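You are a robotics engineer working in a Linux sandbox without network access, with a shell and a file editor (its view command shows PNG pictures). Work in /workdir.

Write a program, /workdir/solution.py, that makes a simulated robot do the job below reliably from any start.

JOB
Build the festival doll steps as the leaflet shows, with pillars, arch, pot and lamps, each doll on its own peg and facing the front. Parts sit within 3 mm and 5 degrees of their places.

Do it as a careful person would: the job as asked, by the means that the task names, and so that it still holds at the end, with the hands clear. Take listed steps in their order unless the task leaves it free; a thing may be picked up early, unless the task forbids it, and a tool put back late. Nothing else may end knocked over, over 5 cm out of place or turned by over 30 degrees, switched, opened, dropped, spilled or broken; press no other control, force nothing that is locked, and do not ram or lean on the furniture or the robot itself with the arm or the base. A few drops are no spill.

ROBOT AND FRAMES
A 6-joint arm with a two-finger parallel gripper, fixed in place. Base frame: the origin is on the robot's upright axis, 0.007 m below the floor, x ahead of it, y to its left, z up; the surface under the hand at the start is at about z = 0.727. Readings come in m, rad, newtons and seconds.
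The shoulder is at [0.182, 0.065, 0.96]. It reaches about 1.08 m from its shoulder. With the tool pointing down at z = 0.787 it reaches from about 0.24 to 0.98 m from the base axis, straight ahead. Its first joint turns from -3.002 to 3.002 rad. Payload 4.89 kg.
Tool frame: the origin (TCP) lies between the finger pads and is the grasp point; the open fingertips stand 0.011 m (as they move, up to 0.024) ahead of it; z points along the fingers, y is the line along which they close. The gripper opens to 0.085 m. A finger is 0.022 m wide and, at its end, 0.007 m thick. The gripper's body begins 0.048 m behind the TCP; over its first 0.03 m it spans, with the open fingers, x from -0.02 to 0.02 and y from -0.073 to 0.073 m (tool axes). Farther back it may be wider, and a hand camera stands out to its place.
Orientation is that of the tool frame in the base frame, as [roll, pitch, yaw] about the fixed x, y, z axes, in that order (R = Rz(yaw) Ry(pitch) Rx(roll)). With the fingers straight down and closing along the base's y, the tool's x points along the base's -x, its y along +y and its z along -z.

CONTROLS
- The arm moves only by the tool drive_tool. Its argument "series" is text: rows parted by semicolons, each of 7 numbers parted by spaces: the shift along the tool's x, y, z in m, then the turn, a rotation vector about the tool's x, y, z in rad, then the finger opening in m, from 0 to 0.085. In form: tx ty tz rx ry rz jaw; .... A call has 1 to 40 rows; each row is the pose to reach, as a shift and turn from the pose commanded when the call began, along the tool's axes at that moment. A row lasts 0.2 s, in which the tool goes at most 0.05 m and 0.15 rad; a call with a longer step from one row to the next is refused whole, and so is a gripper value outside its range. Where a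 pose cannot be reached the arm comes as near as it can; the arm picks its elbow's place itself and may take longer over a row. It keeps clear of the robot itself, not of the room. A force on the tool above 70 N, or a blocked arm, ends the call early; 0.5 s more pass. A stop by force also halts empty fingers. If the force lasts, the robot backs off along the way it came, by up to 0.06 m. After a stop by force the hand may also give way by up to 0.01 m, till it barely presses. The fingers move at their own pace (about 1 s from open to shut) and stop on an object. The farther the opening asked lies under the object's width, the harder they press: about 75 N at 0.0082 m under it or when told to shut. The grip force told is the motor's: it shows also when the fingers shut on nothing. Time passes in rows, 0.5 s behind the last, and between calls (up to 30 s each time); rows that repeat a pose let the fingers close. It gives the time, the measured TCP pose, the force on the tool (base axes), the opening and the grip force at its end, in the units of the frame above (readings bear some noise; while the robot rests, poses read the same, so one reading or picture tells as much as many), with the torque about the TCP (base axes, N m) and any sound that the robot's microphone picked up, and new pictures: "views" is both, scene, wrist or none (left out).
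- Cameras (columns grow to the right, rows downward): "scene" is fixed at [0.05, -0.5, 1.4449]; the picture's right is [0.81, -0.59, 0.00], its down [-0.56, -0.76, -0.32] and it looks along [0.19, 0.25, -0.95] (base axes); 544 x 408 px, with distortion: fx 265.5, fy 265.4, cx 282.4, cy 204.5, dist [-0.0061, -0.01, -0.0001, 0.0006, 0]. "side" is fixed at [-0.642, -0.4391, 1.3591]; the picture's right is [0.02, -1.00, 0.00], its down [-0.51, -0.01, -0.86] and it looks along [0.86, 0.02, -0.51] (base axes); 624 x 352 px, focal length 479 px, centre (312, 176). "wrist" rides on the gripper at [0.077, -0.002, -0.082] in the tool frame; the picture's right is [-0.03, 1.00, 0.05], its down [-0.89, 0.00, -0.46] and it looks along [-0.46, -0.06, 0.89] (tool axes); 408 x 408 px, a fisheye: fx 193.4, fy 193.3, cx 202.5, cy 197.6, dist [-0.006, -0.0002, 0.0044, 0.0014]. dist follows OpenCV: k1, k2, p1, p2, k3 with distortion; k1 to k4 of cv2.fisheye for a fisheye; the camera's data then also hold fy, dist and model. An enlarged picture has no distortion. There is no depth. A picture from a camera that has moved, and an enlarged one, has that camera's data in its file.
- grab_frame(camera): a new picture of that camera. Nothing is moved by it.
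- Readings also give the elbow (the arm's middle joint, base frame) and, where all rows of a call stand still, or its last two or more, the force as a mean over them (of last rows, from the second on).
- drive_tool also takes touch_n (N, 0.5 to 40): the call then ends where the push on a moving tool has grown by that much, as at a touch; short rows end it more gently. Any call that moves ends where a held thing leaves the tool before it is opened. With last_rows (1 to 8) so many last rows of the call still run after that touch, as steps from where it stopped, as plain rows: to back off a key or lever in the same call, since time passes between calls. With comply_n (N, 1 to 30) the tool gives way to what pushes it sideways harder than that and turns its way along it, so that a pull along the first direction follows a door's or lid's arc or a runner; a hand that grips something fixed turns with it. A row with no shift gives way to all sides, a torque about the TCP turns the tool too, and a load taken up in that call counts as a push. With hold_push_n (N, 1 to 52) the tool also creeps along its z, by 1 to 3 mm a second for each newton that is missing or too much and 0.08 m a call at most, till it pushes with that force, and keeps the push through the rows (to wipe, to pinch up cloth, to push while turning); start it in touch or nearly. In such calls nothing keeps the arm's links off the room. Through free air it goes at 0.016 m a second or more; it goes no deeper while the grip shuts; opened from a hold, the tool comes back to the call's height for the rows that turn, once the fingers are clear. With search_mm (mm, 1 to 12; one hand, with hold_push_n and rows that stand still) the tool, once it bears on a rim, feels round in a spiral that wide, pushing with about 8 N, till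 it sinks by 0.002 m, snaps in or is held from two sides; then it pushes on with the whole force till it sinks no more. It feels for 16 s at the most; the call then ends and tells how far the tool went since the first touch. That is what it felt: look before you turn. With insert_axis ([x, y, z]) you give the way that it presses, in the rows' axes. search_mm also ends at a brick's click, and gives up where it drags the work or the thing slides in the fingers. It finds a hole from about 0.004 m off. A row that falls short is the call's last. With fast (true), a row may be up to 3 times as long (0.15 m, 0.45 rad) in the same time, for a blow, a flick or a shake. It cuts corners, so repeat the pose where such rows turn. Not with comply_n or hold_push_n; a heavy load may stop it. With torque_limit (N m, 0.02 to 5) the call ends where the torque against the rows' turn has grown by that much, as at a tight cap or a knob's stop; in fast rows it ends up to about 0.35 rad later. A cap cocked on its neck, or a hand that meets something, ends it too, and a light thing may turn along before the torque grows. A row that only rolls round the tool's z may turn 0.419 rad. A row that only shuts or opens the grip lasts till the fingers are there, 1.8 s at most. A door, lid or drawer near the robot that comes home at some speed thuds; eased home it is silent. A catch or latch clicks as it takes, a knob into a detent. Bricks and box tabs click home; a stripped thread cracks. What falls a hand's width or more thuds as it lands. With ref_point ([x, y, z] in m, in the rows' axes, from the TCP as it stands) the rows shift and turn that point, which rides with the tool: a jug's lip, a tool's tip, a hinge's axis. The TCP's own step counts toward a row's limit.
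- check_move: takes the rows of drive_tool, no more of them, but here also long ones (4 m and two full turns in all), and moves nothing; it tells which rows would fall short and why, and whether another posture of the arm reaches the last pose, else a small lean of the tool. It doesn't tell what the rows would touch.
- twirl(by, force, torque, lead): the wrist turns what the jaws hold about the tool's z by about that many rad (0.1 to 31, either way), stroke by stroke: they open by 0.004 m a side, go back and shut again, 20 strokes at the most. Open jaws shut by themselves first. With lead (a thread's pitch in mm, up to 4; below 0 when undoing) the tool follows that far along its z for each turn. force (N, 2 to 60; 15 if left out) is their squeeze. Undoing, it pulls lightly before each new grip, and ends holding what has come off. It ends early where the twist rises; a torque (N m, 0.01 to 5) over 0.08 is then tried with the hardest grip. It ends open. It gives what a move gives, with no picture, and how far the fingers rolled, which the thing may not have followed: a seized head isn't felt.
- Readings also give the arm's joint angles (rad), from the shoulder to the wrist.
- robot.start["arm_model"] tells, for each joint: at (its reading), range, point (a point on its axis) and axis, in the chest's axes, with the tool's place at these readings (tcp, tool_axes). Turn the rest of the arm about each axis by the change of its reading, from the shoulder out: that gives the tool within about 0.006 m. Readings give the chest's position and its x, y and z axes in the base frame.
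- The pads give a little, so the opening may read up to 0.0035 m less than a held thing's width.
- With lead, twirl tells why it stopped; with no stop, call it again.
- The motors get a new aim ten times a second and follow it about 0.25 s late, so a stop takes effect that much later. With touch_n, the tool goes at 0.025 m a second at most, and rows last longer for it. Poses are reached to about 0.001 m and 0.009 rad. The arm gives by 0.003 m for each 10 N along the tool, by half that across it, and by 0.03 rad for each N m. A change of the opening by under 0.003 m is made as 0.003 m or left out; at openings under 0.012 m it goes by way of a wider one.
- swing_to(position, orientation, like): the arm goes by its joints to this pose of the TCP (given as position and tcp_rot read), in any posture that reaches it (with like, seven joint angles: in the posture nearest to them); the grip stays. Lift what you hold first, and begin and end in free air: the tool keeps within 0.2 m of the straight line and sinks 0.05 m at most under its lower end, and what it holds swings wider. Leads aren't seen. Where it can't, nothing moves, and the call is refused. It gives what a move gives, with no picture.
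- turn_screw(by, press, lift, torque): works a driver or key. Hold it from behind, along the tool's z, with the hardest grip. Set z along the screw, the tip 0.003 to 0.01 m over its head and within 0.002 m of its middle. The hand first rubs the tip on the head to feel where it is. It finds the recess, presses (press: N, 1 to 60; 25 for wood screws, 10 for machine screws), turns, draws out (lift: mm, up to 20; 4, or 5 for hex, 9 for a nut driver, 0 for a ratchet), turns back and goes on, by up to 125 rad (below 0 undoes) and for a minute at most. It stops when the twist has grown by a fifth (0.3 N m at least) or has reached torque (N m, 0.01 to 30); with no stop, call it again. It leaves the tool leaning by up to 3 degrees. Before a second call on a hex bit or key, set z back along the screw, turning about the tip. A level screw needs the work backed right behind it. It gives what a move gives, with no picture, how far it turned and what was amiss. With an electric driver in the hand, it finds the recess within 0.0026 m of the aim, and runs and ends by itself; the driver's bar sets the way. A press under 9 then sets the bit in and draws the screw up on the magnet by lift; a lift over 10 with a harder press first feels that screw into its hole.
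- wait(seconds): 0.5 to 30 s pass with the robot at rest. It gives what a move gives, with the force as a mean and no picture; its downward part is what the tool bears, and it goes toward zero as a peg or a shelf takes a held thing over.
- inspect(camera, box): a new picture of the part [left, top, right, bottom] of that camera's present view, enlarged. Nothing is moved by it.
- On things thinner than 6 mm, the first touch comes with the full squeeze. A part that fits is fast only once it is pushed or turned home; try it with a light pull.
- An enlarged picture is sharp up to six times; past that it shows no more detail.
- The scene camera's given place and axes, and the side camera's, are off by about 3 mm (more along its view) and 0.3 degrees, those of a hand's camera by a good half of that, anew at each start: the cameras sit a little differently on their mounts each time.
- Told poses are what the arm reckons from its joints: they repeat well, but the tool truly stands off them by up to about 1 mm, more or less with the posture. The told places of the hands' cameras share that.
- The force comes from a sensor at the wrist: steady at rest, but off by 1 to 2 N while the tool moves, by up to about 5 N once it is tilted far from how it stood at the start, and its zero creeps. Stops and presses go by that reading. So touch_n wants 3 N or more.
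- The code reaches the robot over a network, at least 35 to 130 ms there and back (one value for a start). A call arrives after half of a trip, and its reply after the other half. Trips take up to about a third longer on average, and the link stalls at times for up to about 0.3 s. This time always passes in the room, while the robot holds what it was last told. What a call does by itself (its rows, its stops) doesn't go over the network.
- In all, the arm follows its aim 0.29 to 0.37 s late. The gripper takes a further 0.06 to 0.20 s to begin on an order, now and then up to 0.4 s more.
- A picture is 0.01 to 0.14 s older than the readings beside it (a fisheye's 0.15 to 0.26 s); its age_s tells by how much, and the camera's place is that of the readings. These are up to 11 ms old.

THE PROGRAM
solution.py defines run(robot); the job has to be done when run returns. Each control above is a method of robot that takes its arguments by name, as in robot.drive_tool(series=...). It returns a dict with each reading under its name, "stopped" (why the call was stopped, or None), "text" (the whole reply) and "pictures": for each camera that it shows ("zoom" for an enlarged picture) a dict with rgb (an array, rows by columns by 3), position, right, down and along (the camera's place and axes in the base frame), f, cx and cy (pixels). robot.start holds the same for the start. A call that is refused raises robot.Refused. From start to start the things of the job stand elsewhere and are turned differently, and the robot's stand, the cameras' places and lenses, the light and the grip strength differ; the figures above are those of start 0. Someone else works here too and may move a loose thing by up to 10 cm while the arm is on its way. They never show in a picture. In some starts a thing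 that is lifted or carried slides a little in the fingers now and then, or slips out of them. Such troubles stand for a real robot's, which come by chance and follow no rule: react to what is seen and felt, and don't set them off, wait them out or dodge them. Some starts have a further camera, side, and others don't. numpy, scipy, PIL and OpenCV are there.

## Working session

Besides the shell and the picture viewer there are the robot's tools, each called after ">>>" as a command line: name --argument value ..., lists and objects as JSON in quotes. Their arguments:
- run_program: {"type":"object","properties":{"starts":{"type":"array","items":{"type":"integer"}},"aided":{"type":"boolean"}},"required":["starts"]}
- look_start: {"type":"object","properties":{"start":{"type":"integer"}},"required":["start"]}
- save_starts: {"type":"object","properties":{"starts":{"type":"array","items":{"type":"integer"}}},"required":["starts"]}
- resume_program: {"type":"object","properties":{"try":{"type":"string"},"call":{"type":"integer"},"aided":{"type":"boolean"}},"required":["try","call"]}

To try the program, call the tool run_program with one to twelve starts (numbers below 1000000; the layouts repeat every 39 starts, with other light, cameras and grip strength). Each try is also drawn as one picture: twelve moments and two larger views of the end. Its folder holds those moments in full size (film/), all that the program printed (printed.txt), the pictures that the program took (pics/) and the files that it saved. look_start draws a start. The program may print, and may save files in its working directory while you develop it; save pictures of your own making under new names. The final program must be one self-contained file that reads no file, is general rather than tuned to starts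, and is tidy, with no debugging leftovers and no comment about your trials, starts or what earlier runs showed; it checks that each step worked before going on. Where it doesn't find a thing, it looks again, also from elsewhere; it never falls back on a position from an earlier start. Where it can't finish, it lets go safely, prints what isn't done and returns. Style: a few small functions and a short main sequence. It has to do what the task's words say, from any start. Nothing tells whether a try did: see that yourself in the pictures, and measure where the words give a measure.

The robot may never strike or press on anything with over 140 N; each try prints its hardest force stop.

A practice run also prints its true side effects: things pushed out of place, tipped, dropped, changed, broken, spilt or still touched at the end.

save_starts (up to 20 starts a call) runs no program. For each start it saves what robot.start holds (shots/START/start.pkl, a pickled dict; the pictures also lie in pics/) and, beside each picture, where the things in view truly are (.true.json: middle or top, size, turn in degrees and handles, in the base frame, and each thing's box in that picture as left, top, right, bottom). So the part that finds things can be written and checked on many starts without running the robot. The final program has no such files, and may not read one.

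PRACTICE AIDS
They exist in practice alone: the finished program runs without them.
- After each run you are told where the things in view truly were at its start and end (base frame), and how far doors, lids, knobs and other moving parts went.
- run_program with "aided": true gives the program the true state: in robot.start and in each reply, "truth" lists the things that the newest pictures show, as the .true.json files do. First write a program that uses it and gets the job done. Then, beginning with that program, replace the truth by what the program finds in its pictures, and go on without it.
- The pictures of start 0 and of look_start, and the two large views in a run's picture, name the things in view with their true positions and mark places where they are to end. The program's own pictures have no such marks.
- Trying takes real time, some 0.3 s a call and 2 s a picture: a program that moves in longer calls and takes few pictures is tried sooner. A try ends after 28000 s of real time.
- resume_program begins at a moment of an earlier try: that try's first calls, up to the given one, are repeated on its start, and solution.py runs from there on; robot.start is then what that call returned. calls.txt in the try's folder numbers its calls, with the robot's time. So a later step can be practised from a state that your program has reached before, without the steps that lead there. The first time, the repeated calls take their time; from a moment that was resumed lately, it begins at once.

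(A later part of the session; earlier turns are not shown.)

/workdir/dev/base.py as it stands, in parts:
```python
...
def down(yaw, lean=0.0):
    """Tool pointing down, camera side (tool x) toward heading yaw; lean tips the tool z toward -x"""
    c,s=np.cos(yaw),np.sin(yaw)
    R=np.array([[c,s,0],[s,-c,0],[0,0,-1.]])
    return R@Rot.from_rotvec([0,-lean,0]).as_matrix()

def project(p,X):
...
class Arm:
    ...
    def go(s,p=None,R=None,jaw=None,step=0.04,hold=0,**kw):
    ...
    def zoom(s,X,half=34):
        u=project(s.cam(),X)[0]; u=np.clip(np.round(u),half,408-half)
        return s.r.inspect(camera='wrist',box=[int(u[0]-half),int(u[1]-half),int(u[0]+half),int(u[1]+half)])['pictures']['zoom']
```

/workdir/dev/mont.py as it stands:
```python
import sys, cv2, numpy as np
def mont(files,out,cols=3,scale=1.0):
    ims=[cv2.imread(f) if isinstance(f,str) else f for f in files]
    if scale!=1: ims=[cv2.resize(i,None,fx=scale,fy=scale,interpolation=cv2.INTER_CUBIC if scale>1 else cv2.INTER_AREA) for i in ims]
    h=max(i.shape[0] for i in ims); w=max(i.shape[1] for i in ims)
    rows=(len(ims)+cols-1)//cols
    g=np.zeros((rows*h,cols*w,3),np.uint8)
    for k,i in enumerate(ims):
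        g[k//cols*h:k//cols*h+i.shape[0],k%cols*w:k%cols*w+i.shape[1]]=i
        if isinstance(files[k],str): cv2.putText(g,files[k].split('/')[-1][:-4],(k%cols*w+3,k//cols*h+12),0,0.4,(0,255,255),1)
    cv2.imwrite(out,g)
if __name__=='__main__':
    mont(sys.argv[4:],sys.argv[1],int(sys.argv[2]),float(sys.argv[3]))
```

View /workdir/v/a.png

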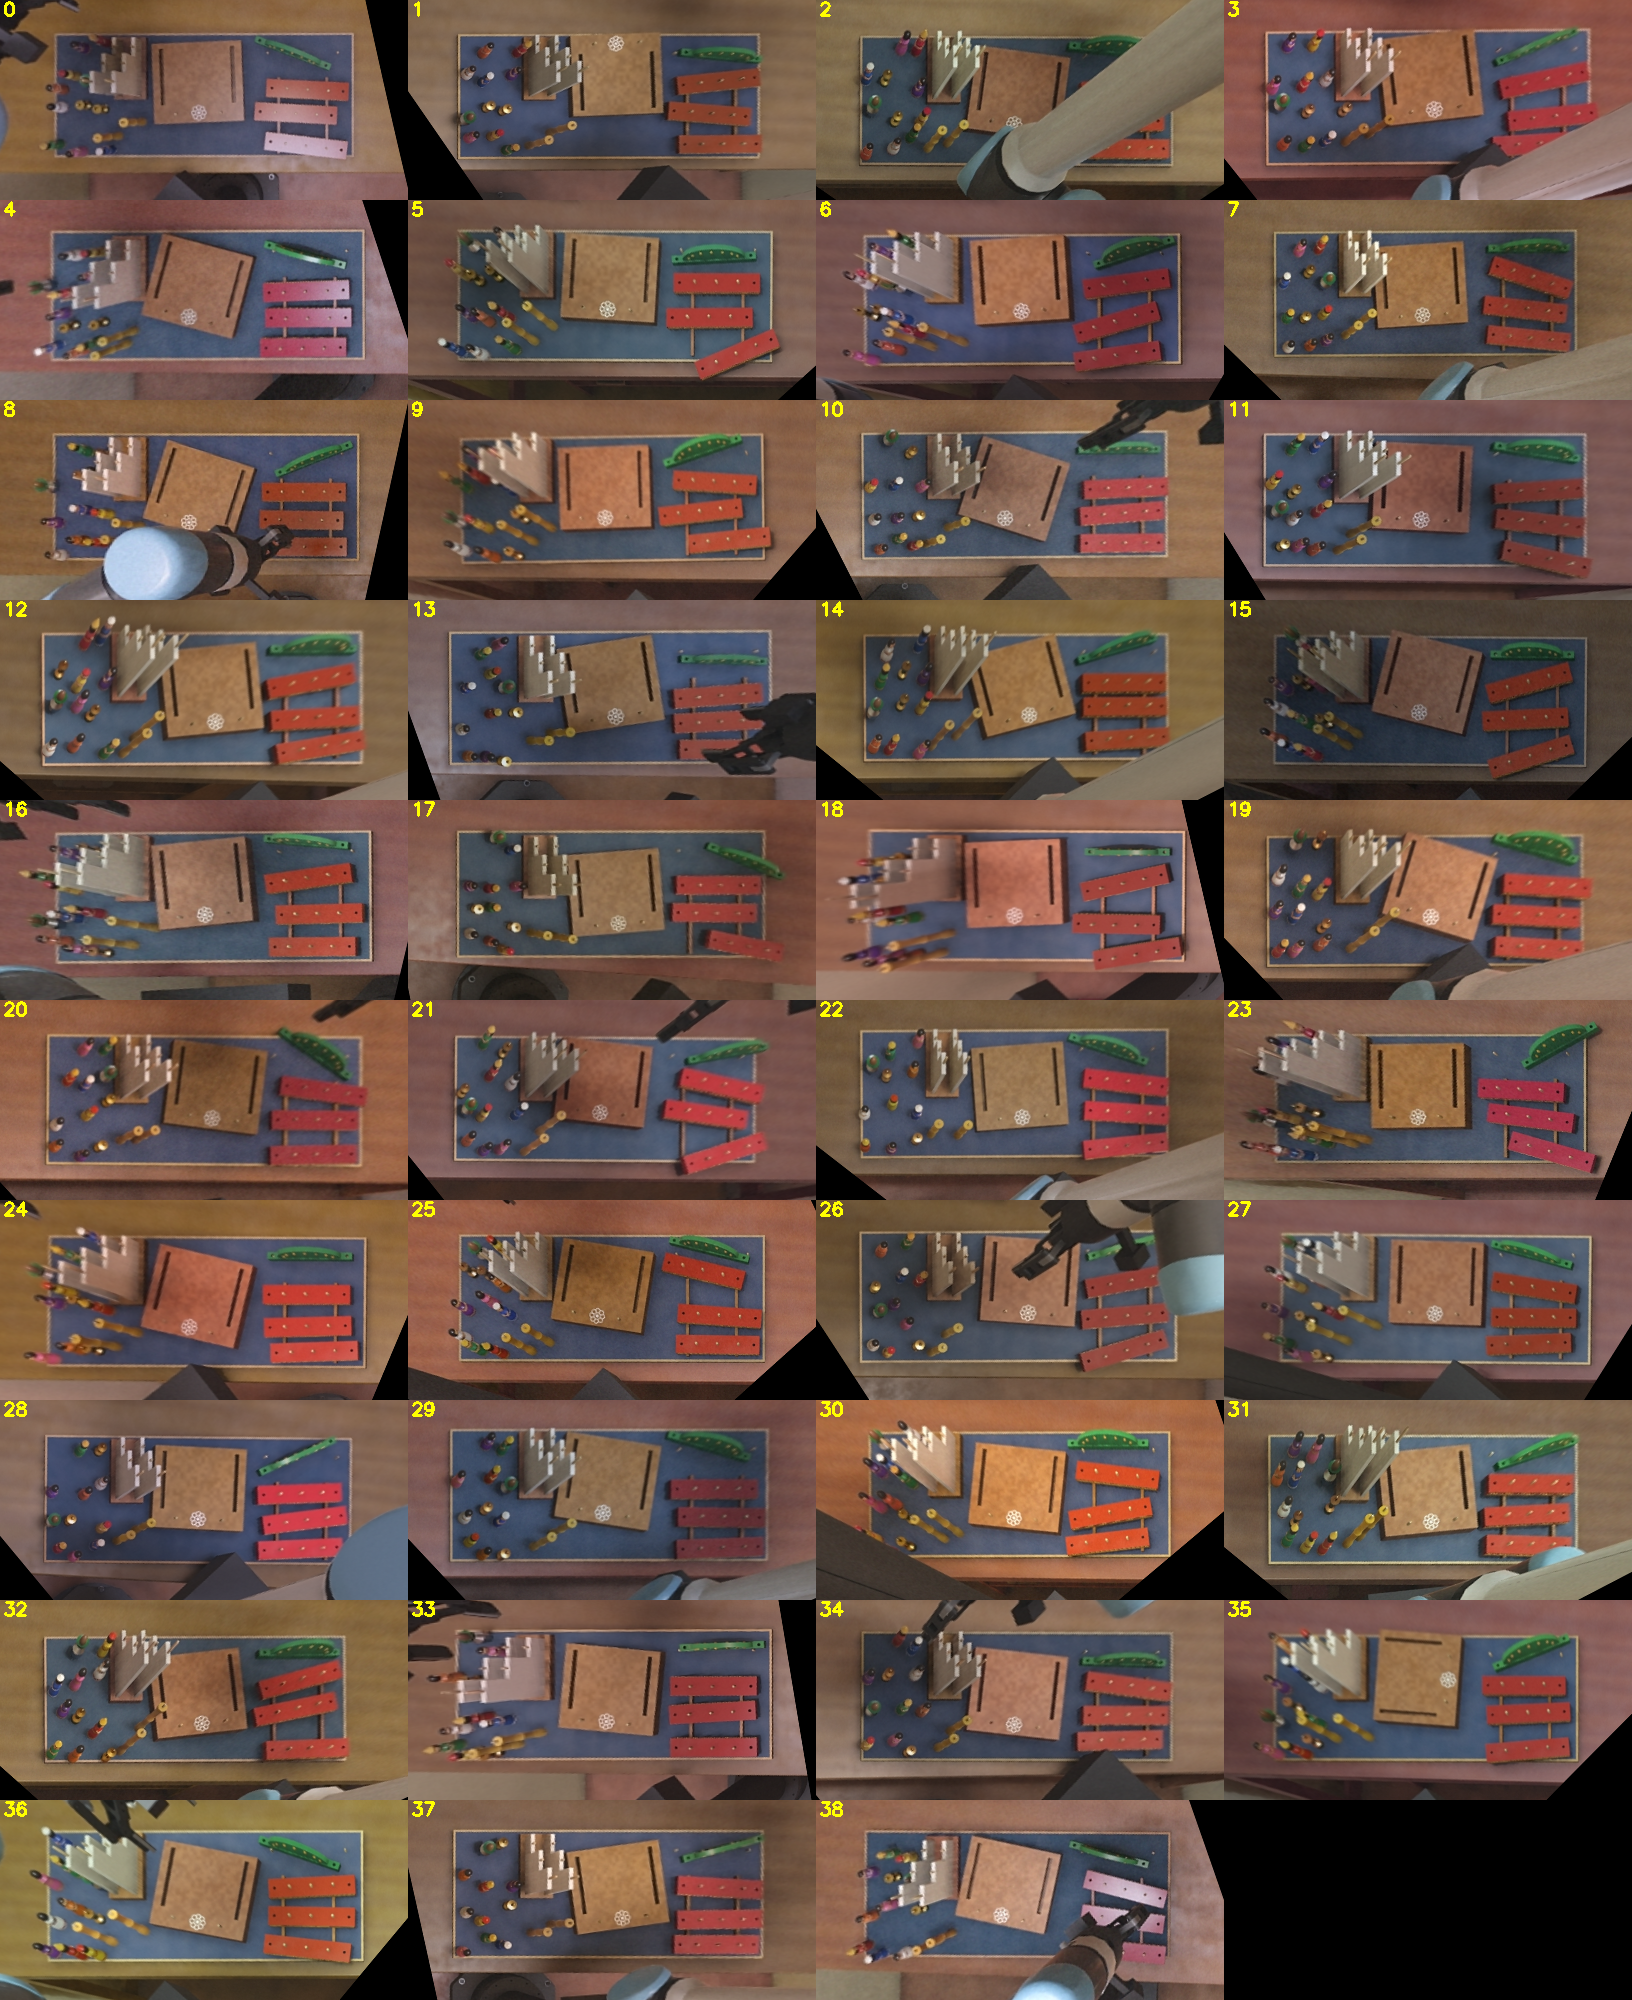

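```bash
cd /workdir; cat runs/004_start1/pics/004_zoom.json; echo; cat runs/004_start1/pics/003_wrist.json; echo; python3 -c "
import pickle, numpy as np, cv2, json
np.set_printoptions(precision=3,suppress=True)
for i,pts in ((1,[(66,319),(224,215)]),(2,[(48,237),(217,157)]),(3,[(80,262),(206,166)]),(7,[(59,229),(196,140)]),(4,[(396,179)]),(8,[(335,97),(384,185)])):
    s=pickle.load(open(f'shots/{i}/start.pkl','rb')); p=s['pictures']['scene']
    t=json.load(open(f'shots/{i}/pics/000_scene.true.json'))['things']
    y=np.radians(t[1]['yaw']); ex=np.array([np.cos(y),np.sin(y),0]); ey=np.array([-np.sin(y),np.cos(y),0])
    o=(np.array(t[1]['centre'])+t[2]['centre'])/2; o[2]=t[0]['foot_top_z'][0]-0.003
    for u,v in pts:
        d=p['along']+p['right']*(u-p['cx'])/p['f']+p['down']*(v-p['cy'])/p['f']
        X=p['position']+d*(o[2]-p['position'][2])/d[2]
        print(i,X,(X-o)@ex,(X-o)@ey)
from scipy.spatial.transform import Rotation as Rot
for i in range(0,40,4):
    s=pickle.load(open(f'shots/{i}/start.pkl','rb')); w=s['pictures']['wrist']; R=Rot.from_euler('xyz',s['tcp_rot']).as_matrix()
    print(R.T@(w['position']-s['position']),R.T@w['along'],R.T@w['right'],s['pictures']['side']['position'])
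"
cat dev/base.py > solution.py; cat >> solution.py <<'E'
def run(robot):
    a=Arm(robot)
    t=robot.start['truth']
    y=np.radians(t[1]['yaw']); ex=np.array([np.cos(y),np.sin(y),0]); ey=np.array([-np.sin(y),np.cos(y),0]); ez=np.array([0,0,1.])
    o=(np.array(t[1]['centre'])+t[2]['centre'])/2; o[2]=t[0]['foot_top_z'][0]
    D=[]
    def look(tag,X,yaw,tilt,d,half):
        # camera at distance d, tilt from the vertical, on the side 'yaw'
        R=down(yaw,tilt-0.3)
        c=X+d*np.array([np.cos(yaw)*np.sin(tilt),np.sin(yaw)*np.sin(tilt),np.cos(tilt)])
        p=c-R@a.cp
        assert p[2]>o[2]+0.17,p
        a.go(p,R,hold=2)
        z=a.zoom(X,half); z.update(tag=tag,tp=a.p,tR=a.R); D.append(z)
    Y=y+np.pi/2
    look('leaf',o+0.08*ex-0.3*ey+0.1*ez,Y,1.0,0.42,100)
    look('dolls',o+0.07*ex+0.07*ey,Y,0.1,0.33,95)
    look('dolls',o+0.07*ex+0.07*ey,Y-1.2,0.55,0.35,85)
    look('dolls',o+0.07*ex+0.07*ey,Y-0.2,0.55,0.35,85)
    look('plinth',o-0.185*ex+0.03*ey,Y,0.2,0.3,100)
    look('plinth',o-0.185*ex+0.03*ey,Y+1.57,0.3,0.3,100)
    look('plinth',o-0.185*ex+0.03*ey,Y-1.57,0.3,0.3,100)
    look('treads',o-0.45*ex+0.07*ey,Y,0.1,0.35,105)
    look('treads',o-0.45*ex+0.07*ey,Y+1.3,0.4,0.35,105)
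    pickle.dump(dict(D=D,t=t,o=o,y=y,start=robot.start),open('data.pkl','wb'))
E
```

```text
{"position": [0.3649, -0.3269, 0.991], "right": [0.8139, 0.5808, -0.0164], "down": [0.5311, -0.7321, 0.4266], "along": [0.2358, -0.356, -0.9042], "f": 222.2, "cx": 196.3, "cy": 351.0, "age_s": 0.183}
{"position": [0.3648, -0.3269, 0.9909], "right": [0.8139, 0.5808, -0.0164], "down": [0.5311, -0.7321, 0.4266], "along": [0.2358, -0.3559, -0.9042], "f": 192.1, "cx": 204.9, "cy": 205.2, "fy": 192.0, "dist": [0.0279, 0.0065, 0.0052, 0.0021], "model": "fisheye", "age_s": 0.21}
1 [ 0.969 -0.233  0.733] 0.3365253756602636 -0.2854434749105317
1 [ 0.6   -0.428  0.733] -0.07097340179893578 -0.1975647630092282
2 [ 0.865 -0.129  0.723] 0.3782105794970337 -0.19616251174552066
2 [ 0.563 -0.443  0.723] -0.05696626637570701 -0.20423579622555524
3 [ 0.898 -0.106  0.723] 0.27894334727639886 -0.2603825093623794
3 [ 0.616 -0.43   0.723] -0.1502627275278602 -0.2669511005241706
7 [ 1.006 -0.089  0.732] 0.29834399245826065 -0.334929673809798
7 [ 0.754 -0.412  0.732] -0.111263408931743 -0.3353908227397201
4 [0.731 0.271 0.735] 0.09112721965944932 -0.19178350122693952
8 [ 0.951 -0.185  0.72 ] 0.31700073811797774 -0.2240025386602671
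8 [ 0.713 -0.519  0.72 ] -0.09186120239208212 -0.256196553931134
[ 0.076 -0.002 -0.081] [-0.459 -0.056  0.887] [-0.026  0.998  0.049] [-0.642 -0.439  1.359]
[ 0.081 -0.003 -0.086] [-0.393 -0.054  0.918] [-0.117  0.993  0.009] [0.111 0.418 1.917]
[ 0.079 -0.002 -0.083] [-0.426  0.051  0.903] [ 0.003  0.999 -0.054] [-0.471 -0.646  1.117]
[ 0.078  0.006 -0.086] [-0.423  0.06   0.904] [-0.02   0.997 -0.075] [-0.452 -0.563  1.292]
[ 0.077  0.006 -0.085] [-0.382 -0.013  0.924] [-0.057  0.998 -0.01 ] [ 0.065 -0.859  1.089]
[ 0.075 -0.005 -0.084] [-0.493  0.068  0.867] [ 0.094  0.995 -0.024] [-0.6   -0.562  1.169]
[ 0.073 -0.003 -0.084] [-0.433  0.059  0.9  ] [ 0.04   0.998 -0.047] [ 0.055 -1.19   1.272]
[ 0.078  0.002 -0.08 ] [-0.41   0.005  0.912] [-0.026  1.    -0.017] [-0.581 -0.62   1.209]
[ 0.08  -0.002 -0.084] [-0.352  0.07   0.933] [-0.011  0.997 -0.079] [-0.305 -0.754  1.175]
[ 0.08  -0.005 -0.083] [-0.372  0.059  0.927] [-0.07   0.993 -0.091] [ 0.325 -0.015  1.86 ]
```

>>> run_program --starts '[40,2,15,30,38,23]' --aided true

```text
start 40: the program ran to its end; ended at 32 s after 18 calls; force stops 0; side effects: none; picture: runs/005_start40/film.png
truly, at the start (base frame, m): doll steps plinth middle [0.374, -0.338, 0.748], turned 42.0 degrees; white stepped side middle [0.51, -0.246, 0.805], turned 40.0 degrees; white stepped side middle [0.545, -0.216, 0.805], turned 40.0 degrees; red tread middle [0.067, -0.371, 0.751], turned -139.0 degrees; red tread middle [0.136, -0.412, 0.751], turned 36.0 degrees; red tread middle [0.171, -0.487, 0.751], turned 46.0 degrees; gold pillar middle [0.403, -0.129, 0.78], turned -34.0 degrees; gold pillar middle [0.421, -0.07, 0.78], turned -166.0 degrees; green arch middle [0.203, -0.546, 0.757], turned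 35.0 degrees; white doll middle [0.656, -0.105, 0.758], turned -176.0 degrees; orange doll middle [0.659, -0.172, 0.761], turned -157.0 degrees; purple doll middle [0.569, -0.175, 0.758], turned 113.0 degrees; blue doll middle [0.614, -0.114, 0.763], turned -126.0 degrees; pink doll middle [0.549, 0.013, 0.762], turned 131.0 degrees; yellow doll middle [0.509, -0.027, 0.763], turned -132.0 degrees; red doll middle [0.595, -0.228, 0.767], turned 176.0 degrees
truly, at the end (base frame, m): doll steps plinth middle [0.374, -0.338, 0.748], turned 42.0 degrees; white stepped side middle [0.51, -0.246, 0.805], turned 40.0 degrees; white stepped side middle [0.545, -0.216, 0.805], turned 40.0 degrees; red tread middle [0.067, -0.371, 0.751], turned -139.0 degrees; red tread middle [0.136, -0.412, 0.751], turned 36.0 degrees; red tread middle [0.171, -0.487, 0.751], turned 46.0 degrees; gold pillar middle [0.403, -0.129, 0.78], turned -34.0 degrees; gold pillar middle [0.421, -0.07, 0.78], turned -166.0 degrees; green arch middle [0.203, -0.546, 0.757], turned 35.0 degrees; white doll middle [0.656, -0.105, 0.758], turned -176.0 degrees; orange doll middle [0.659, -0.172, 0.761], turned -157.0 degrees; purple doll middle [0.569, -0.175, 0.758], turned 113.0 degrees; blue doll middle [0.614, -0.114, 0.763], turned -126.0 degrees; pink doll middle [0.549, 0.013, 0.762], turned 131.0 degrees; yellow doll middle [0.509, -0.027, 0.763], turned -132.0 degrees; red doll middle [0.595, -0.228, 0.767], turned 176.0 degrees

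start 2: the program ran to its end; ended at 31 s after 18 calls; force stops 0; side effects: none; picture: runs/005_start2/film.png
truly, at the start (base frame, m): doll steps plinth middle [0.286, -0.342, 0.739], turned -143.0 degrees; white stepped side middle [0.441, -0.275, 0.799], turned 45.0 degrees; white stepped side middle [0.476, -0.241, 0.799], turned 45.0 degrees; red tread middle [-0.001, -0.432, 0.743], turned 45.0 degrees; red tread middle [0.055, -0.47, 0.743], turned 46.0 degrees; red tread middle [0.113, -0.543, 0.743], turned 54.0 degrees; gold pillar middle [0.324, -0.139, 0.773], turned -121.0 degrees; gold pillar middle [0.35, -0.095, 0.773], turned 72.0 degrees; green arch middle [0.199, -0.589, 0.748], turned -140.0 degrees; white doll middle [0.41, -0.031, 0.75], turned -128.0 degrees; orange doll middle [0.448, 0.028, 0.753], turned -175.0 degrees; purple doll middle [0.47, -0.178, 0.75], turned 127.0 degrees; blue doll middle [0.581, -0.106, 0.755], turned -172.0 degrees; pink doll middle [0.573, -0.225, 0.754], turned 73.0 degrees; yellow doll middle [0.41, -0.126, 0.755], turned -64.0 degrees; red doll middle [0.543, -0.248, 0.759], turned -164.0 degrees
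truly, at the end (base frame, m): doll steps plinth middle [0.286, -0.342, 0.739], turned -143.0 degrees; white stepped side middle [0.441, -0.275, 0.799], turned 45.0 degrees; white stepped side middle [0.476, -0.241, 0.799], turned 45.0 degrees; red tread middle [-0.001, -0.432, 0.743], turned 45.0 degrees; red tread middle [0.055, -0.47, 0.743], turned 46.0 degrees; red tread middle [0.113, -0.543, 0.743], turned 54.0 degrees; gold pillar middle [0.324, -0.139, 0.773], turned -121.0 degrees; gold pillar middle [0.35, -0.095, 0.773], turned 72.0 degrees; green arch middle [0.199, -0.589, 0.748], turned -140.0 degrees; white doll middle [0.41, -0.031, 0.75], turned -128.0 degrees; orange doll middle [0.448, 0.028, 0.753], turned -175.0 degrees; purple doll middle [0.47, -0.178, 0.75], turned 127.0 degrees; blue doll middle [0.581, -0.106, 0.755], turned -172.0 degrees; pink doll middle [0.573, -0.225, 0.754], turned 73.0 degrees; yellow doll middle [0.41, -0.126, 0.755], turned -64.0 degrees; red doll middle [0.543, -0.248, 0.759], turned -164.0 degrees

start 15: the program ran to its end; ended at 30 s after 18 calls; force stops 0; side effects: none; picture: runs/005_start15/film.png
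truly, at the start (base frame, m): doll steps plinth middle [0.46, -0.295, 0.748], turned -144.0 degrees; white stepped side middle [0.594, -0.189, 0.808], turned 50.0 degrees; white stepped side middle [0.625, -0.152, 0.808], turned 50.0 degrees; red tread middle [0.152, -0.374, 0.752], turned 67.0 degrees; red tread middle [0.232, -0.423, 0.752], turned 53.0 degrees; red tread middle [0.296, -0.488, 0.752], turned 65.0 degrees; gold pillar middle [0.483, -0.075, 0.782], turned -163.0 degrees; gold pillar middle [0.478, -0.038, 0.782], turned -38.0 degrees; green arch middle [0.348, -0.541, 0.757], turned 50.0 degrees; white doll middle [0.65, 0.03, 0.759], turned -161.0 degrees; orange doll middle [0.595, 0.081, 0.762], turned 174.0 degrees; purple doll middle [0.683, -0.012, 0.759], turned -76.0 degrees; blue doll middle [0.542, 0.063, 0.764], turned 113.0 degrees; pink doll middle [0.631, -0.084, 0.763], turned -123.0 degrees; yellow doll middle [0.682, -0.127, 0.764], turned 9.0 degrees; red doll middle [0.506, 0.038, 0.768], turned 14.0 degrees
truly, at the end (base frame, m): doll steps plinth middle [0.46, -0.295, 0.748], turned -144.0 degrees; white stepped side middle [0.594, -0.189, 0.808], turned 50.0 degrees; white stepped side middle [0.625, -0.152, 0.808], turned 50.0 degrees; red tread middle [0.152, -0.374, 0.752], turned 67.0 degrees; red tread middle [0.232, -0.423, 0.752], turned 53.0 degrees; red tread middle [0.296, -0.488, 0.752], turned 65.0 degrees; gold pillar middle [0.483, -0.075, 0.782], turned -163.0 degrees; gold pillar middle [0.478, -0.038, 0.782], turned -38.0 degrees; green arch middle [0.348, -0.541, 0.757], turned 50.0 degrees; white doll middle [0.65, 0.03, 0.759], turned -161.0 degrees; orange doll middle [0.595, 0.081, 0.762],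 turned 174.0 degrees; purple doll middle [0.683, -0.012, 0.759], turned -76.0 degrees; blue doll middle [0.542, 0.063, 0.764], turned 113.0 degrees; yellow doll middle [0.682, -0.127, 0.764], turned 9.0 degrees; red doll middle [0.506, 0.038, 0.768], turned 14.0 degrees; silver toy pot middle [0.739, -0.121, 0.765], turned -122.0 degrees

start 30: the program ran to its end; ended at 31 s after 18 calls; force stops 0; side effects: none; picture: runs/005_start30/film.png
truly, at the start (base frame, m): doll steps plinth middle [0.43, -0.34, 0.748], turned -144.0 degrees; white stepped side middle [0.59, -0.277, 0.805], turned 42.0 degrees; white stepped side middle [0.625, -0.246, 0.805], turned 42.0 degrees; red tread middle [0.176, -0.39, 0.751], turned 49.0 degrees; red tread middle [0.217, -0.446, 0.751], turned 52.0 degrees; red tread middle [0.266, -0.528, 0.751], turned 35.0 degrees; gold pillar middle [0.475, -0.159, 0.78], turned 38.0 degrees; gold pillar middle [0.493, -0.124, 0.78], turned -99.0 degrees; green arch middle [0.341, -0.573, 0.757], turned 42.0 degrees; white doll middle [0.714, -0.264, 0.758], turned 92.0 degrees; orange doll middle [0.634, -0.107, 0.761], turned 100.0 degrees; purple doll middle [0.717, -0.143, 0.758], turned 139.0 degrees; blue doll middle [0.687, -0.172, 0.763], turned 73.0 degrees; pink doll middle [0.661, -0.076, 0.762], turned -162.0 degrees; yellow doll middle [0.614, -0.01, 0.763], turned 47.0 degrees; red doll middle [0.561, -0.014, 0.767], turned 25.0 degrees
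truly, at the end (base frame, m): doll steps plinth middle [0.43, -0.34, 0.748], turned -144.0 degrees; white stepped side middle [0.59, -0.277, 0.805], turned 42.0 degrees; white stepped side middle [0.625, -0.246, 0.805], turned 42.0 degrees; red tread middle [0.176, -0.39, 0.751], turned 49.0 degrees; red tread middle [0.217, -0.446, 0.751], turned 52.0 degrees; red tread middle [0.266, -0.528, 0.751], turned 35.0 degrees; gold pillar middle [0.475, -0.159, 0.78], turned 38.0 degrees; gold pillar middle [0.493, -0.124, 0.78], turned -99.0 degrees; green arch middle [0.341, -0.573, 0.757], turned 42.0 degrees; white doll middle [0.714, -0.264, 0.758], turned 92.0 degrees; orange doll middle [0.634, -0.107, 0.761], turned 100.0 degrees; purple doll middle [0.717, -0.143, 0.758], turned 139.0 degrees; blue doll middle [0.687, -0.172, 0.763], turned 73.0 degrees; pink doll middle [0.661, -0.076, 0.762], turned -162.0 degrees; yellow doll middle [0.614, -0.01, 0.763], turned 47.0 degrees; red doll middle [0.561, -0.014, 0.767], turned 25.0 degrees

start 38: the program ran to its end; ended at 31 s after 18 calls; force stops 0; side effects: none; picture: runs/005_start38/film.png
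truly, at the start (base frame, m): doll steps plinth middle [0.468, -0.296, 0.742], turned -139.0 degrees; white stepped side middle [0.588, -0.206, 0.8], turned 53.0 degrees; white stepped side middle [0.616, -0.169, 0.8], turned 53.0 degrees; red tread middle [0.164, -0.424, 0.746], turned 47.0 degrees; red tread middle [0.23, -0.47, 0.746], turned 45.0 degrees; red tread middle [0.285, -0.52, 0.746], turned 38.0 degrees; gold pillar middle [0.459, -0.105, 0.775], turned 92.0 degrees; gold pillar middle [0.465, -0.069, 0.775], turned -166.0 degrees; green arch middle [0.378, -0.539, 0.751], turned -142.0 degrees; white doll middle [0.487, 0.011, 0.753], turned -32.0 degrees; orange doll middle [0.612, 0.024, 0.756], turned -82.0 degrees; purple doll middle [0.699, -0.041, 0.753], turned -66.0 degrees; blue doll middle [0.522, 0.061, 0.758], turned 125.0 degrees; pink doll middle [0.606, -0.031, 0.757], turned -31.0 degrees; yellow doll middle [0.669, -0.143, 0.758], turned 0.0 degrees; red doll middle [0.56, 0.08, 0.761], turned 62.0 degrees
truly, at the end (base frame, m): doll steps plinth middle [0.468, -0.296, 0.742], turned -139.0 degrees; white stepped side middle [0.588, -0.206, 0.8], turned 53.0 degrees; white stepped side middle [0.616, -0.169, 0.8], turned 53.0 degrees; red tread middle [0.164, -0.424, 0.746], turned 47.0 degrees; red tread middle [0.23, -0.47, 0.746], turned 45.0 degrees; red tread middle [0.285, -0.52, 0.746], turned 38.0 degrees; gold pillar middle [0.459, -0.105, 0.775], turned 92.0 degrees; gold pillar middle [0.465, -0.069, 0.775], turned -166.0 degrees; green arch middle [0.378, -0.539, 0.751], turned -142.0 degrees; white doll middle [0.487, 0.011, 0.753], turned -32.0 degrees; orange doll middle [0.612, 0.024, 0.756], turned -82.0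 degrees; purple doll middle [0.699, -0.041, 0.753], turned -66.0 degrees; blue doll middle [0.522, 0.061, 0.758], turned 125.0 degrees; pink doll middle [0.606, -0.031, 0.757], turned -31.0 degrees; yellow doll middle [0.669, -0.143, 0.758], turned 0.0 degrees; red doll middle [0.56, 0.08, 0.761], turned 62.0 degrees

start 23: the program ran to its end; ended at 30 s after 18 calls; force stops 0; side effects: none; picture: runs/005_start23/film.png
truly, at the start (base frame, m): doll steps plinth middle [0.446, -0.344, 0.749], turned -134.0 degrees; white stepped side middle [0.587, -0.269, 0.809], turned 45.0 degrees; white stepped side middle [0.621, -0.235, 0.809], turned 45.0 degrees; red tread middle [0.097, -0.461, 0.753], turned 29.0 degrees; red tread middle [0.193, -0.484, 0.753], turned 38.0 degrees; red tread middle [0.258, -0.516, 0.753], turned 42.0 degrees; gold pillar middle [0.459, -0.15, 0.783], turned 79.0 degrees; gold pillar middle [0.475, -0.121, 0.783], turned -178.0 degrees; green arch middle [0.277, -0.662, 0.759], turned -106.0 degrees; white doll middle [0.71, -0.113, 0.76], turned 89.0 degrees; orange doll middle [0.596, 0.026, 0.763], turned -8.0 degrees; purple doll middle [0.736, -0.187, 0.76], turned 177.0 degrees; blue doll middle [0.527, -0.024, 0.765], turned -79.0 degrees; pink doll middle [0.627, -0.172, 0.764], turned 23.0 degrees; yellow doll middle [0.616, -0.064, 0.765], turned -152.0 degrees; red doll middle [0.703, -0.256, 0.769], turned -75.0 degrees
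truly, at the end (base frame, m): doll steps plinth middle [0.446, -0.344, 0.749], turned -134.0 degrees; white stepped side middle [0.587, -0.269, 0.809], turned 45.0 degrees; white stepped side middle [0.621, -0.235, 0.809], turned 45.0 degrees; red tread middle [0.097, -0.461, 0.753], turned 29.0 degrees; red tread middle [0.193, -0.484, 0.753], turned 38.0 degrees; red tread middle [0.258, -0.516, 0.753], turned 42.0 degrees; gold pillar middle [0.459, -0.15, 0.783], turned 79.0 degrees; gold pillar middle [0.475, -0.121, 0.783], turned -178.0 degrees; green arch middle [0.277, -0.662, 0.759], turned -106.0 degrees; white doll middle [0.71, -0.113, 0.76], turned 89.0 degrees; orange doll middle [0.596, 0.026, 0.763], turned -8.0 degrees; purple doll middle [0.736, -0.187, 0.76], turned 177.0 degrees; blue doll middle [0.527, -0.024, 0.765], turned -79.0 degrees; yellow doll middle [0.616, -0.064, 0.765], turned -152.0 degrees; red doll middle [0.703, -0.256, 0.769], turned -75.0 degrees; silver toy pot middle [0.638, -0.03, 0.766], turned -20.0 degrees
```

```bash
cd /workdir; ls runs/005_start2; python3 -c "
import pickle,sys,glob
sys.path.insert(0,'dev')
from mont import mont
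ims=[]
for s in (40,2,15,30,38,23):
    D=pickle.load(open(f'runs/005_start{s}/data.pkl','rb'))['D']
    ims+=[D[i]['rgb'][...,::-1] for i in (0,1,2,7)]
    print([d['f'] for d in D])
mont(ims,'v/a.png',4)
"
```

```text
calls.txt
data.pkl
film
film.png
pics
printed.txt
solution.py
[328.4, 353.7, 413.2, 413.2, 329.3, 328.2, 329.3, 305.6, 305.9]
[300.8, 325.5, 381.4, 381.9, 300.8, 300.8, 300.8, 279.6, 278.5]
[325.6, 351.0, 409.0, 410.1, 325.5, 324.4, 325.5, 301.2, 301.0]
[285.7, 310.7, 367.6, 367.8, 284.6, 285.7, 285.5, 262.4, 262.6]
[308.1, 331.9, 389.7, 390.1, 307.1, 307.1, 307.1, 284.1, 284.1]
[275.7, 298.9, 352.2, 352.2, 275.7, 276.8, 275.7, 254.3, 254.5]
```

View /workdir/v/a.png

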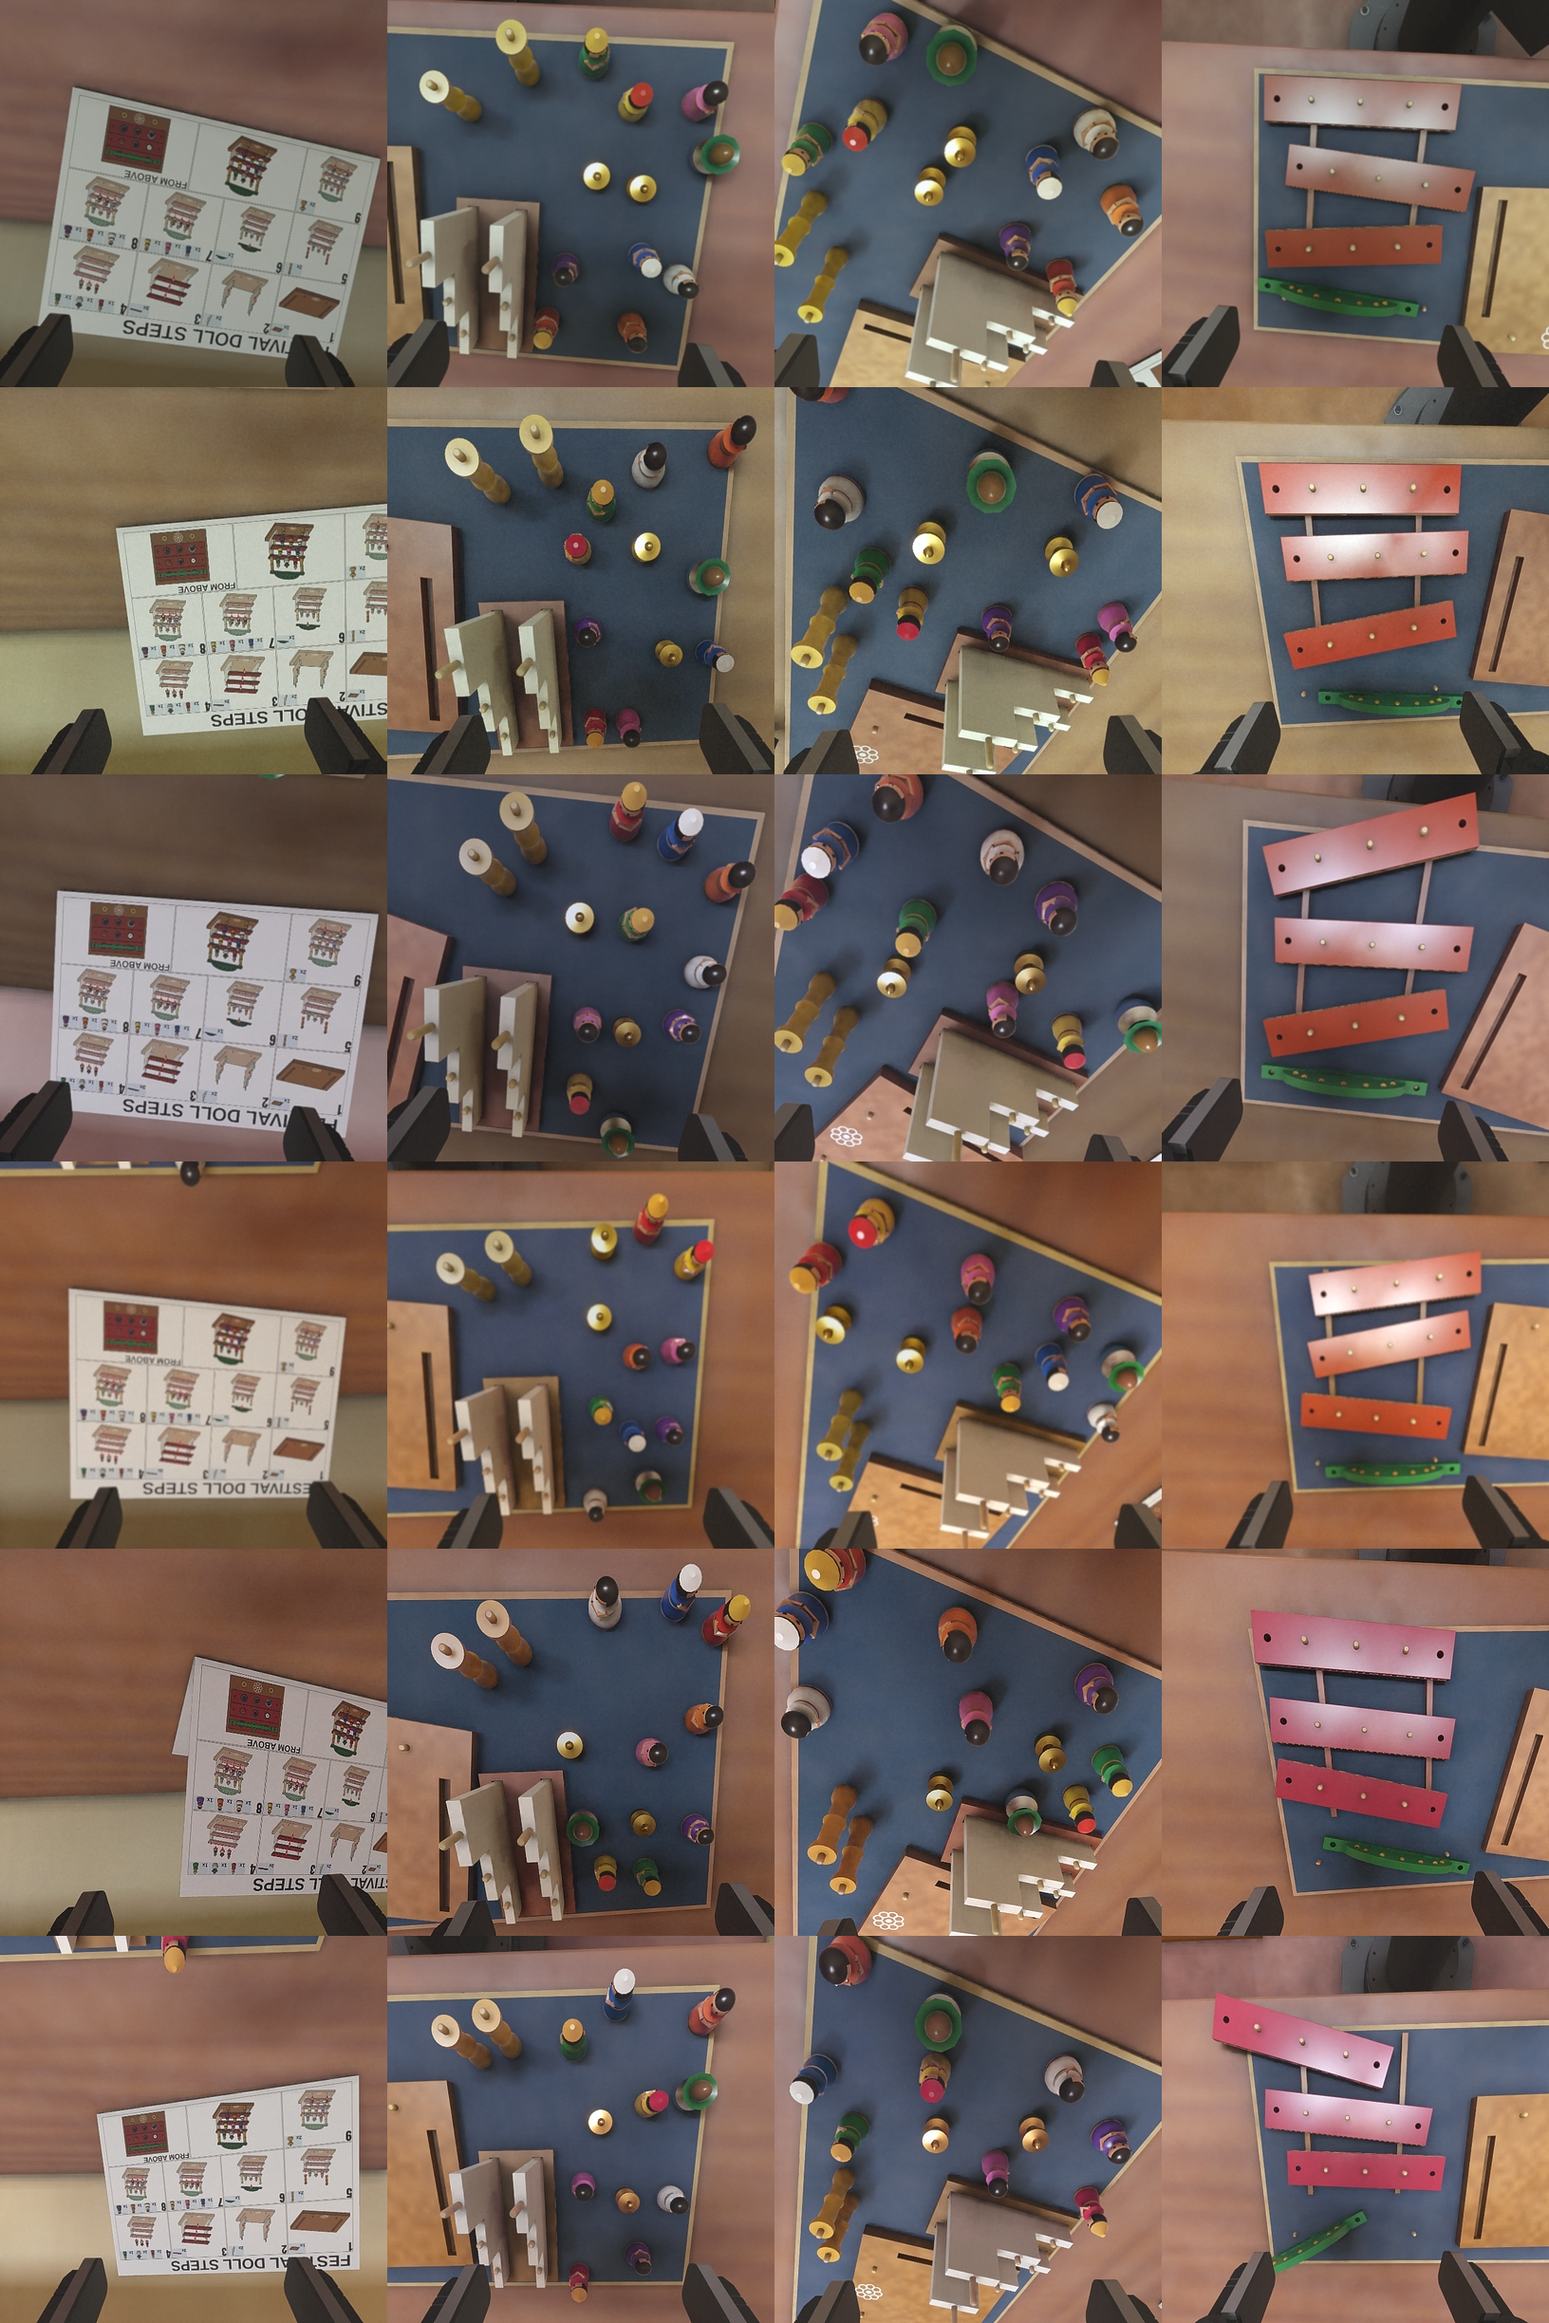

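```bash
cd /workdir; cat dev/base.py > solution.py; cat >> solution.py <<'E'
def run(robot):
    a=Arm(robot)
    t=robot.start['truth']
    y=np.radians(t[1]['yaw']); ex=np.array([np.cos(y),np.sin(y),0]); ey=np.array([-np.sin(y),np.cos(y),0]); ez=np.array([0,0,1.])
    o=(np.array(t[1]['centre'])+t[2]['centre'])/2; o[2]=t[0]['foot_top_z'][0]
    D=[]
    def look(tag,X,yaw,tilt,d,half):
        R=down(yaw,tilt-0.3)
        c=X+d*np.array([np.cos(yaw)*np.sin(tilt),np.sin(yaw)*np.sin(tilt),np.cos(tilt)])
        p=c-R@a.cp
        assert p[2]>o[2]+0.17,p
        a.go(p,R,hold=2)
        z=a.zoom(X,half); z.update(tag=tag,tp=a.p,tR=a.R); D.append(z)
    Y=y+np.pi/2
    look('dolls',o+0.07*ex+0.07*ey,Y,0.1,0.33,95)
    look('dolls',o+0.07*ex+0.07*ey,Y-1.2,0.55,0.35,85)
    sc=robot.start['pictures']['side']
    def show(tag,X,half):
        u=project(sc,X)[0]; print(u)
        z=robot.inspect(camera='side',box=[int(max(0,u[0]-half)),int(max(0,u[1]-half)),int(u[0]+half),int(min(352,u[1]+half))])['pictures']['zoom']; z.update(tag=tag,tp=a.p,tR=a.R,w=a.o['width']); D.append(z)
    P=sc['position']+0.75*sc['along']; P[2]=0.90; print(P,sc['along'],sc['f'])
    h=np.arctan2(-sc['along'][1],-sc['along'][0])
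    a.go([P[0],P[1],1.0],down(h))
    for j in (0.085,0.056,0.034,0.01):
        a.go(P,down(h),jaw=j,hold=6); show('grip',P+0.07*ez,90); print(a.o['width'])
    a.go(P,down(h-np.pi/2),jaw=0.034,hold=6); show('grip',P+0.07*ez,90); show('grip',P+0.12*ez,150)
    pickle.dump(dict(D=D,t=t,o=o,y=y,start=robot.start),open('data.pkl','wb'))
E
```

```text
(no output)
```

>>> run_program --starts '[16]' --aided true

```text
start 16: the program ran to its end; ended at 27 s after 16 calls; force stops 0; side effects: none; picture: runs/006_start16/film.png
truly, at the start (base frame, m): doll steps plinth middle [0.429, 0.034, 0.74], turned -87.0 degrees; white stepped side middle [0.476, 0.189, 0.8], turned 87.0 degrees; white stepped side middle [0.478, 0.238, 0.8], turned 87.0 degrees; red tread middle [0.256, -0.233, 0.743], turned 87.0 degrees; red tread middle [0.337, -0.254, 0.743], turned 89.0 degrees; red tread middle [0.427, -0.232, 0.743], turned 95.0 degrees; gold pillar middle [0.327, 0.171, 0.774], turned -99.0 degrees; gold pillar middle [0.286, 0.23, 0.774], turned -115.0 degrees; green arch middle [0.521, -0.226, 0.749], turned 82.0 degrees; orange doll middle [0.303, 0.396, 0.754], turned 32.0 degrees; purple doll middle [0.521, 0.362, 0.751], turned -44.0 degrees; blue doll middle [0.36, 0.361, 0.756], turned -51.0 degrees; pink doll middle [0.278, 0.333, 0.755], turned 57.0 degrees; yellow doll middle [0.433, 0.366, 0.756], turned 117.0 degrees; red doll middle [0.37, 0.308, 0.76], turned -102.0 degrees; silver toy pot middle [0.349, 0.412, 0.757], turned 9.0 degrees
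truly, at the end (base frame, m): doll steps plinth middle [0.429, 0.034, 0.74], turned -87.0 degrees; white stepped side middle [0.476, 0.189, 0.8], turned 87.0 degrees; white stepped side middle [0.478, 0.238, 0.8], turned 87.0 degrees; red tread middle [0.256, -0.233, 0.743], turned 87.0 degrees; red tread middle [0.337, -0.254, 0.743], turned 89.0 degrees; red tread middle [0.427, -0.232, 0.743], turned 95.0 degrees; gold pillar middle [0.327, 0.171, 0.774], turned -99.0 degrees; gold pillar middle [0.286, 0.23, 0.774], turned -115.0 degrees; green arch middle [0.521, -0.226, 0.749], turned 82.0 degrees; white doll middle [0.428, 0.283, 0.751], turned 13.0 degrees; orange doll middle [0.303, 0.396, 0.754], turned 32.0 degrees; blue doll middle [0.36, 0.361, 0.756], turned -51.0 degrees; pink doll middle [0.278, 0.333, 0.755], turned 57.0 degrees; yellow doll middle [0.433, 0.366, 0.756], turned 117.0 degrees; red doll middle [0.37, 0.308, 0.76], turned -102.0 degrees; silver toy pot middle [0.349, 0.412, 0.757], turned 9.0 degrees
[ 0.327375 -0.185675  0.9     ] [ 0.3497  0.8971 -0.27  ] 483.6
[311.99440157 122.79633518]
0.0853
[311.99440157 122.79633518]
0.0564
[311.99440157 122.79633518]
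0.0343
[311.99440157 122.79633518]
0.0104
[311.99440157 122.79633518]
[311.99429572  89.18345581]
```

```bash
cd /workdir; python3 dev/mont.py v/a.png 3 1 $(ls runs/006_start16/pics/*zoom*.png)
```

```text
(no output)
```

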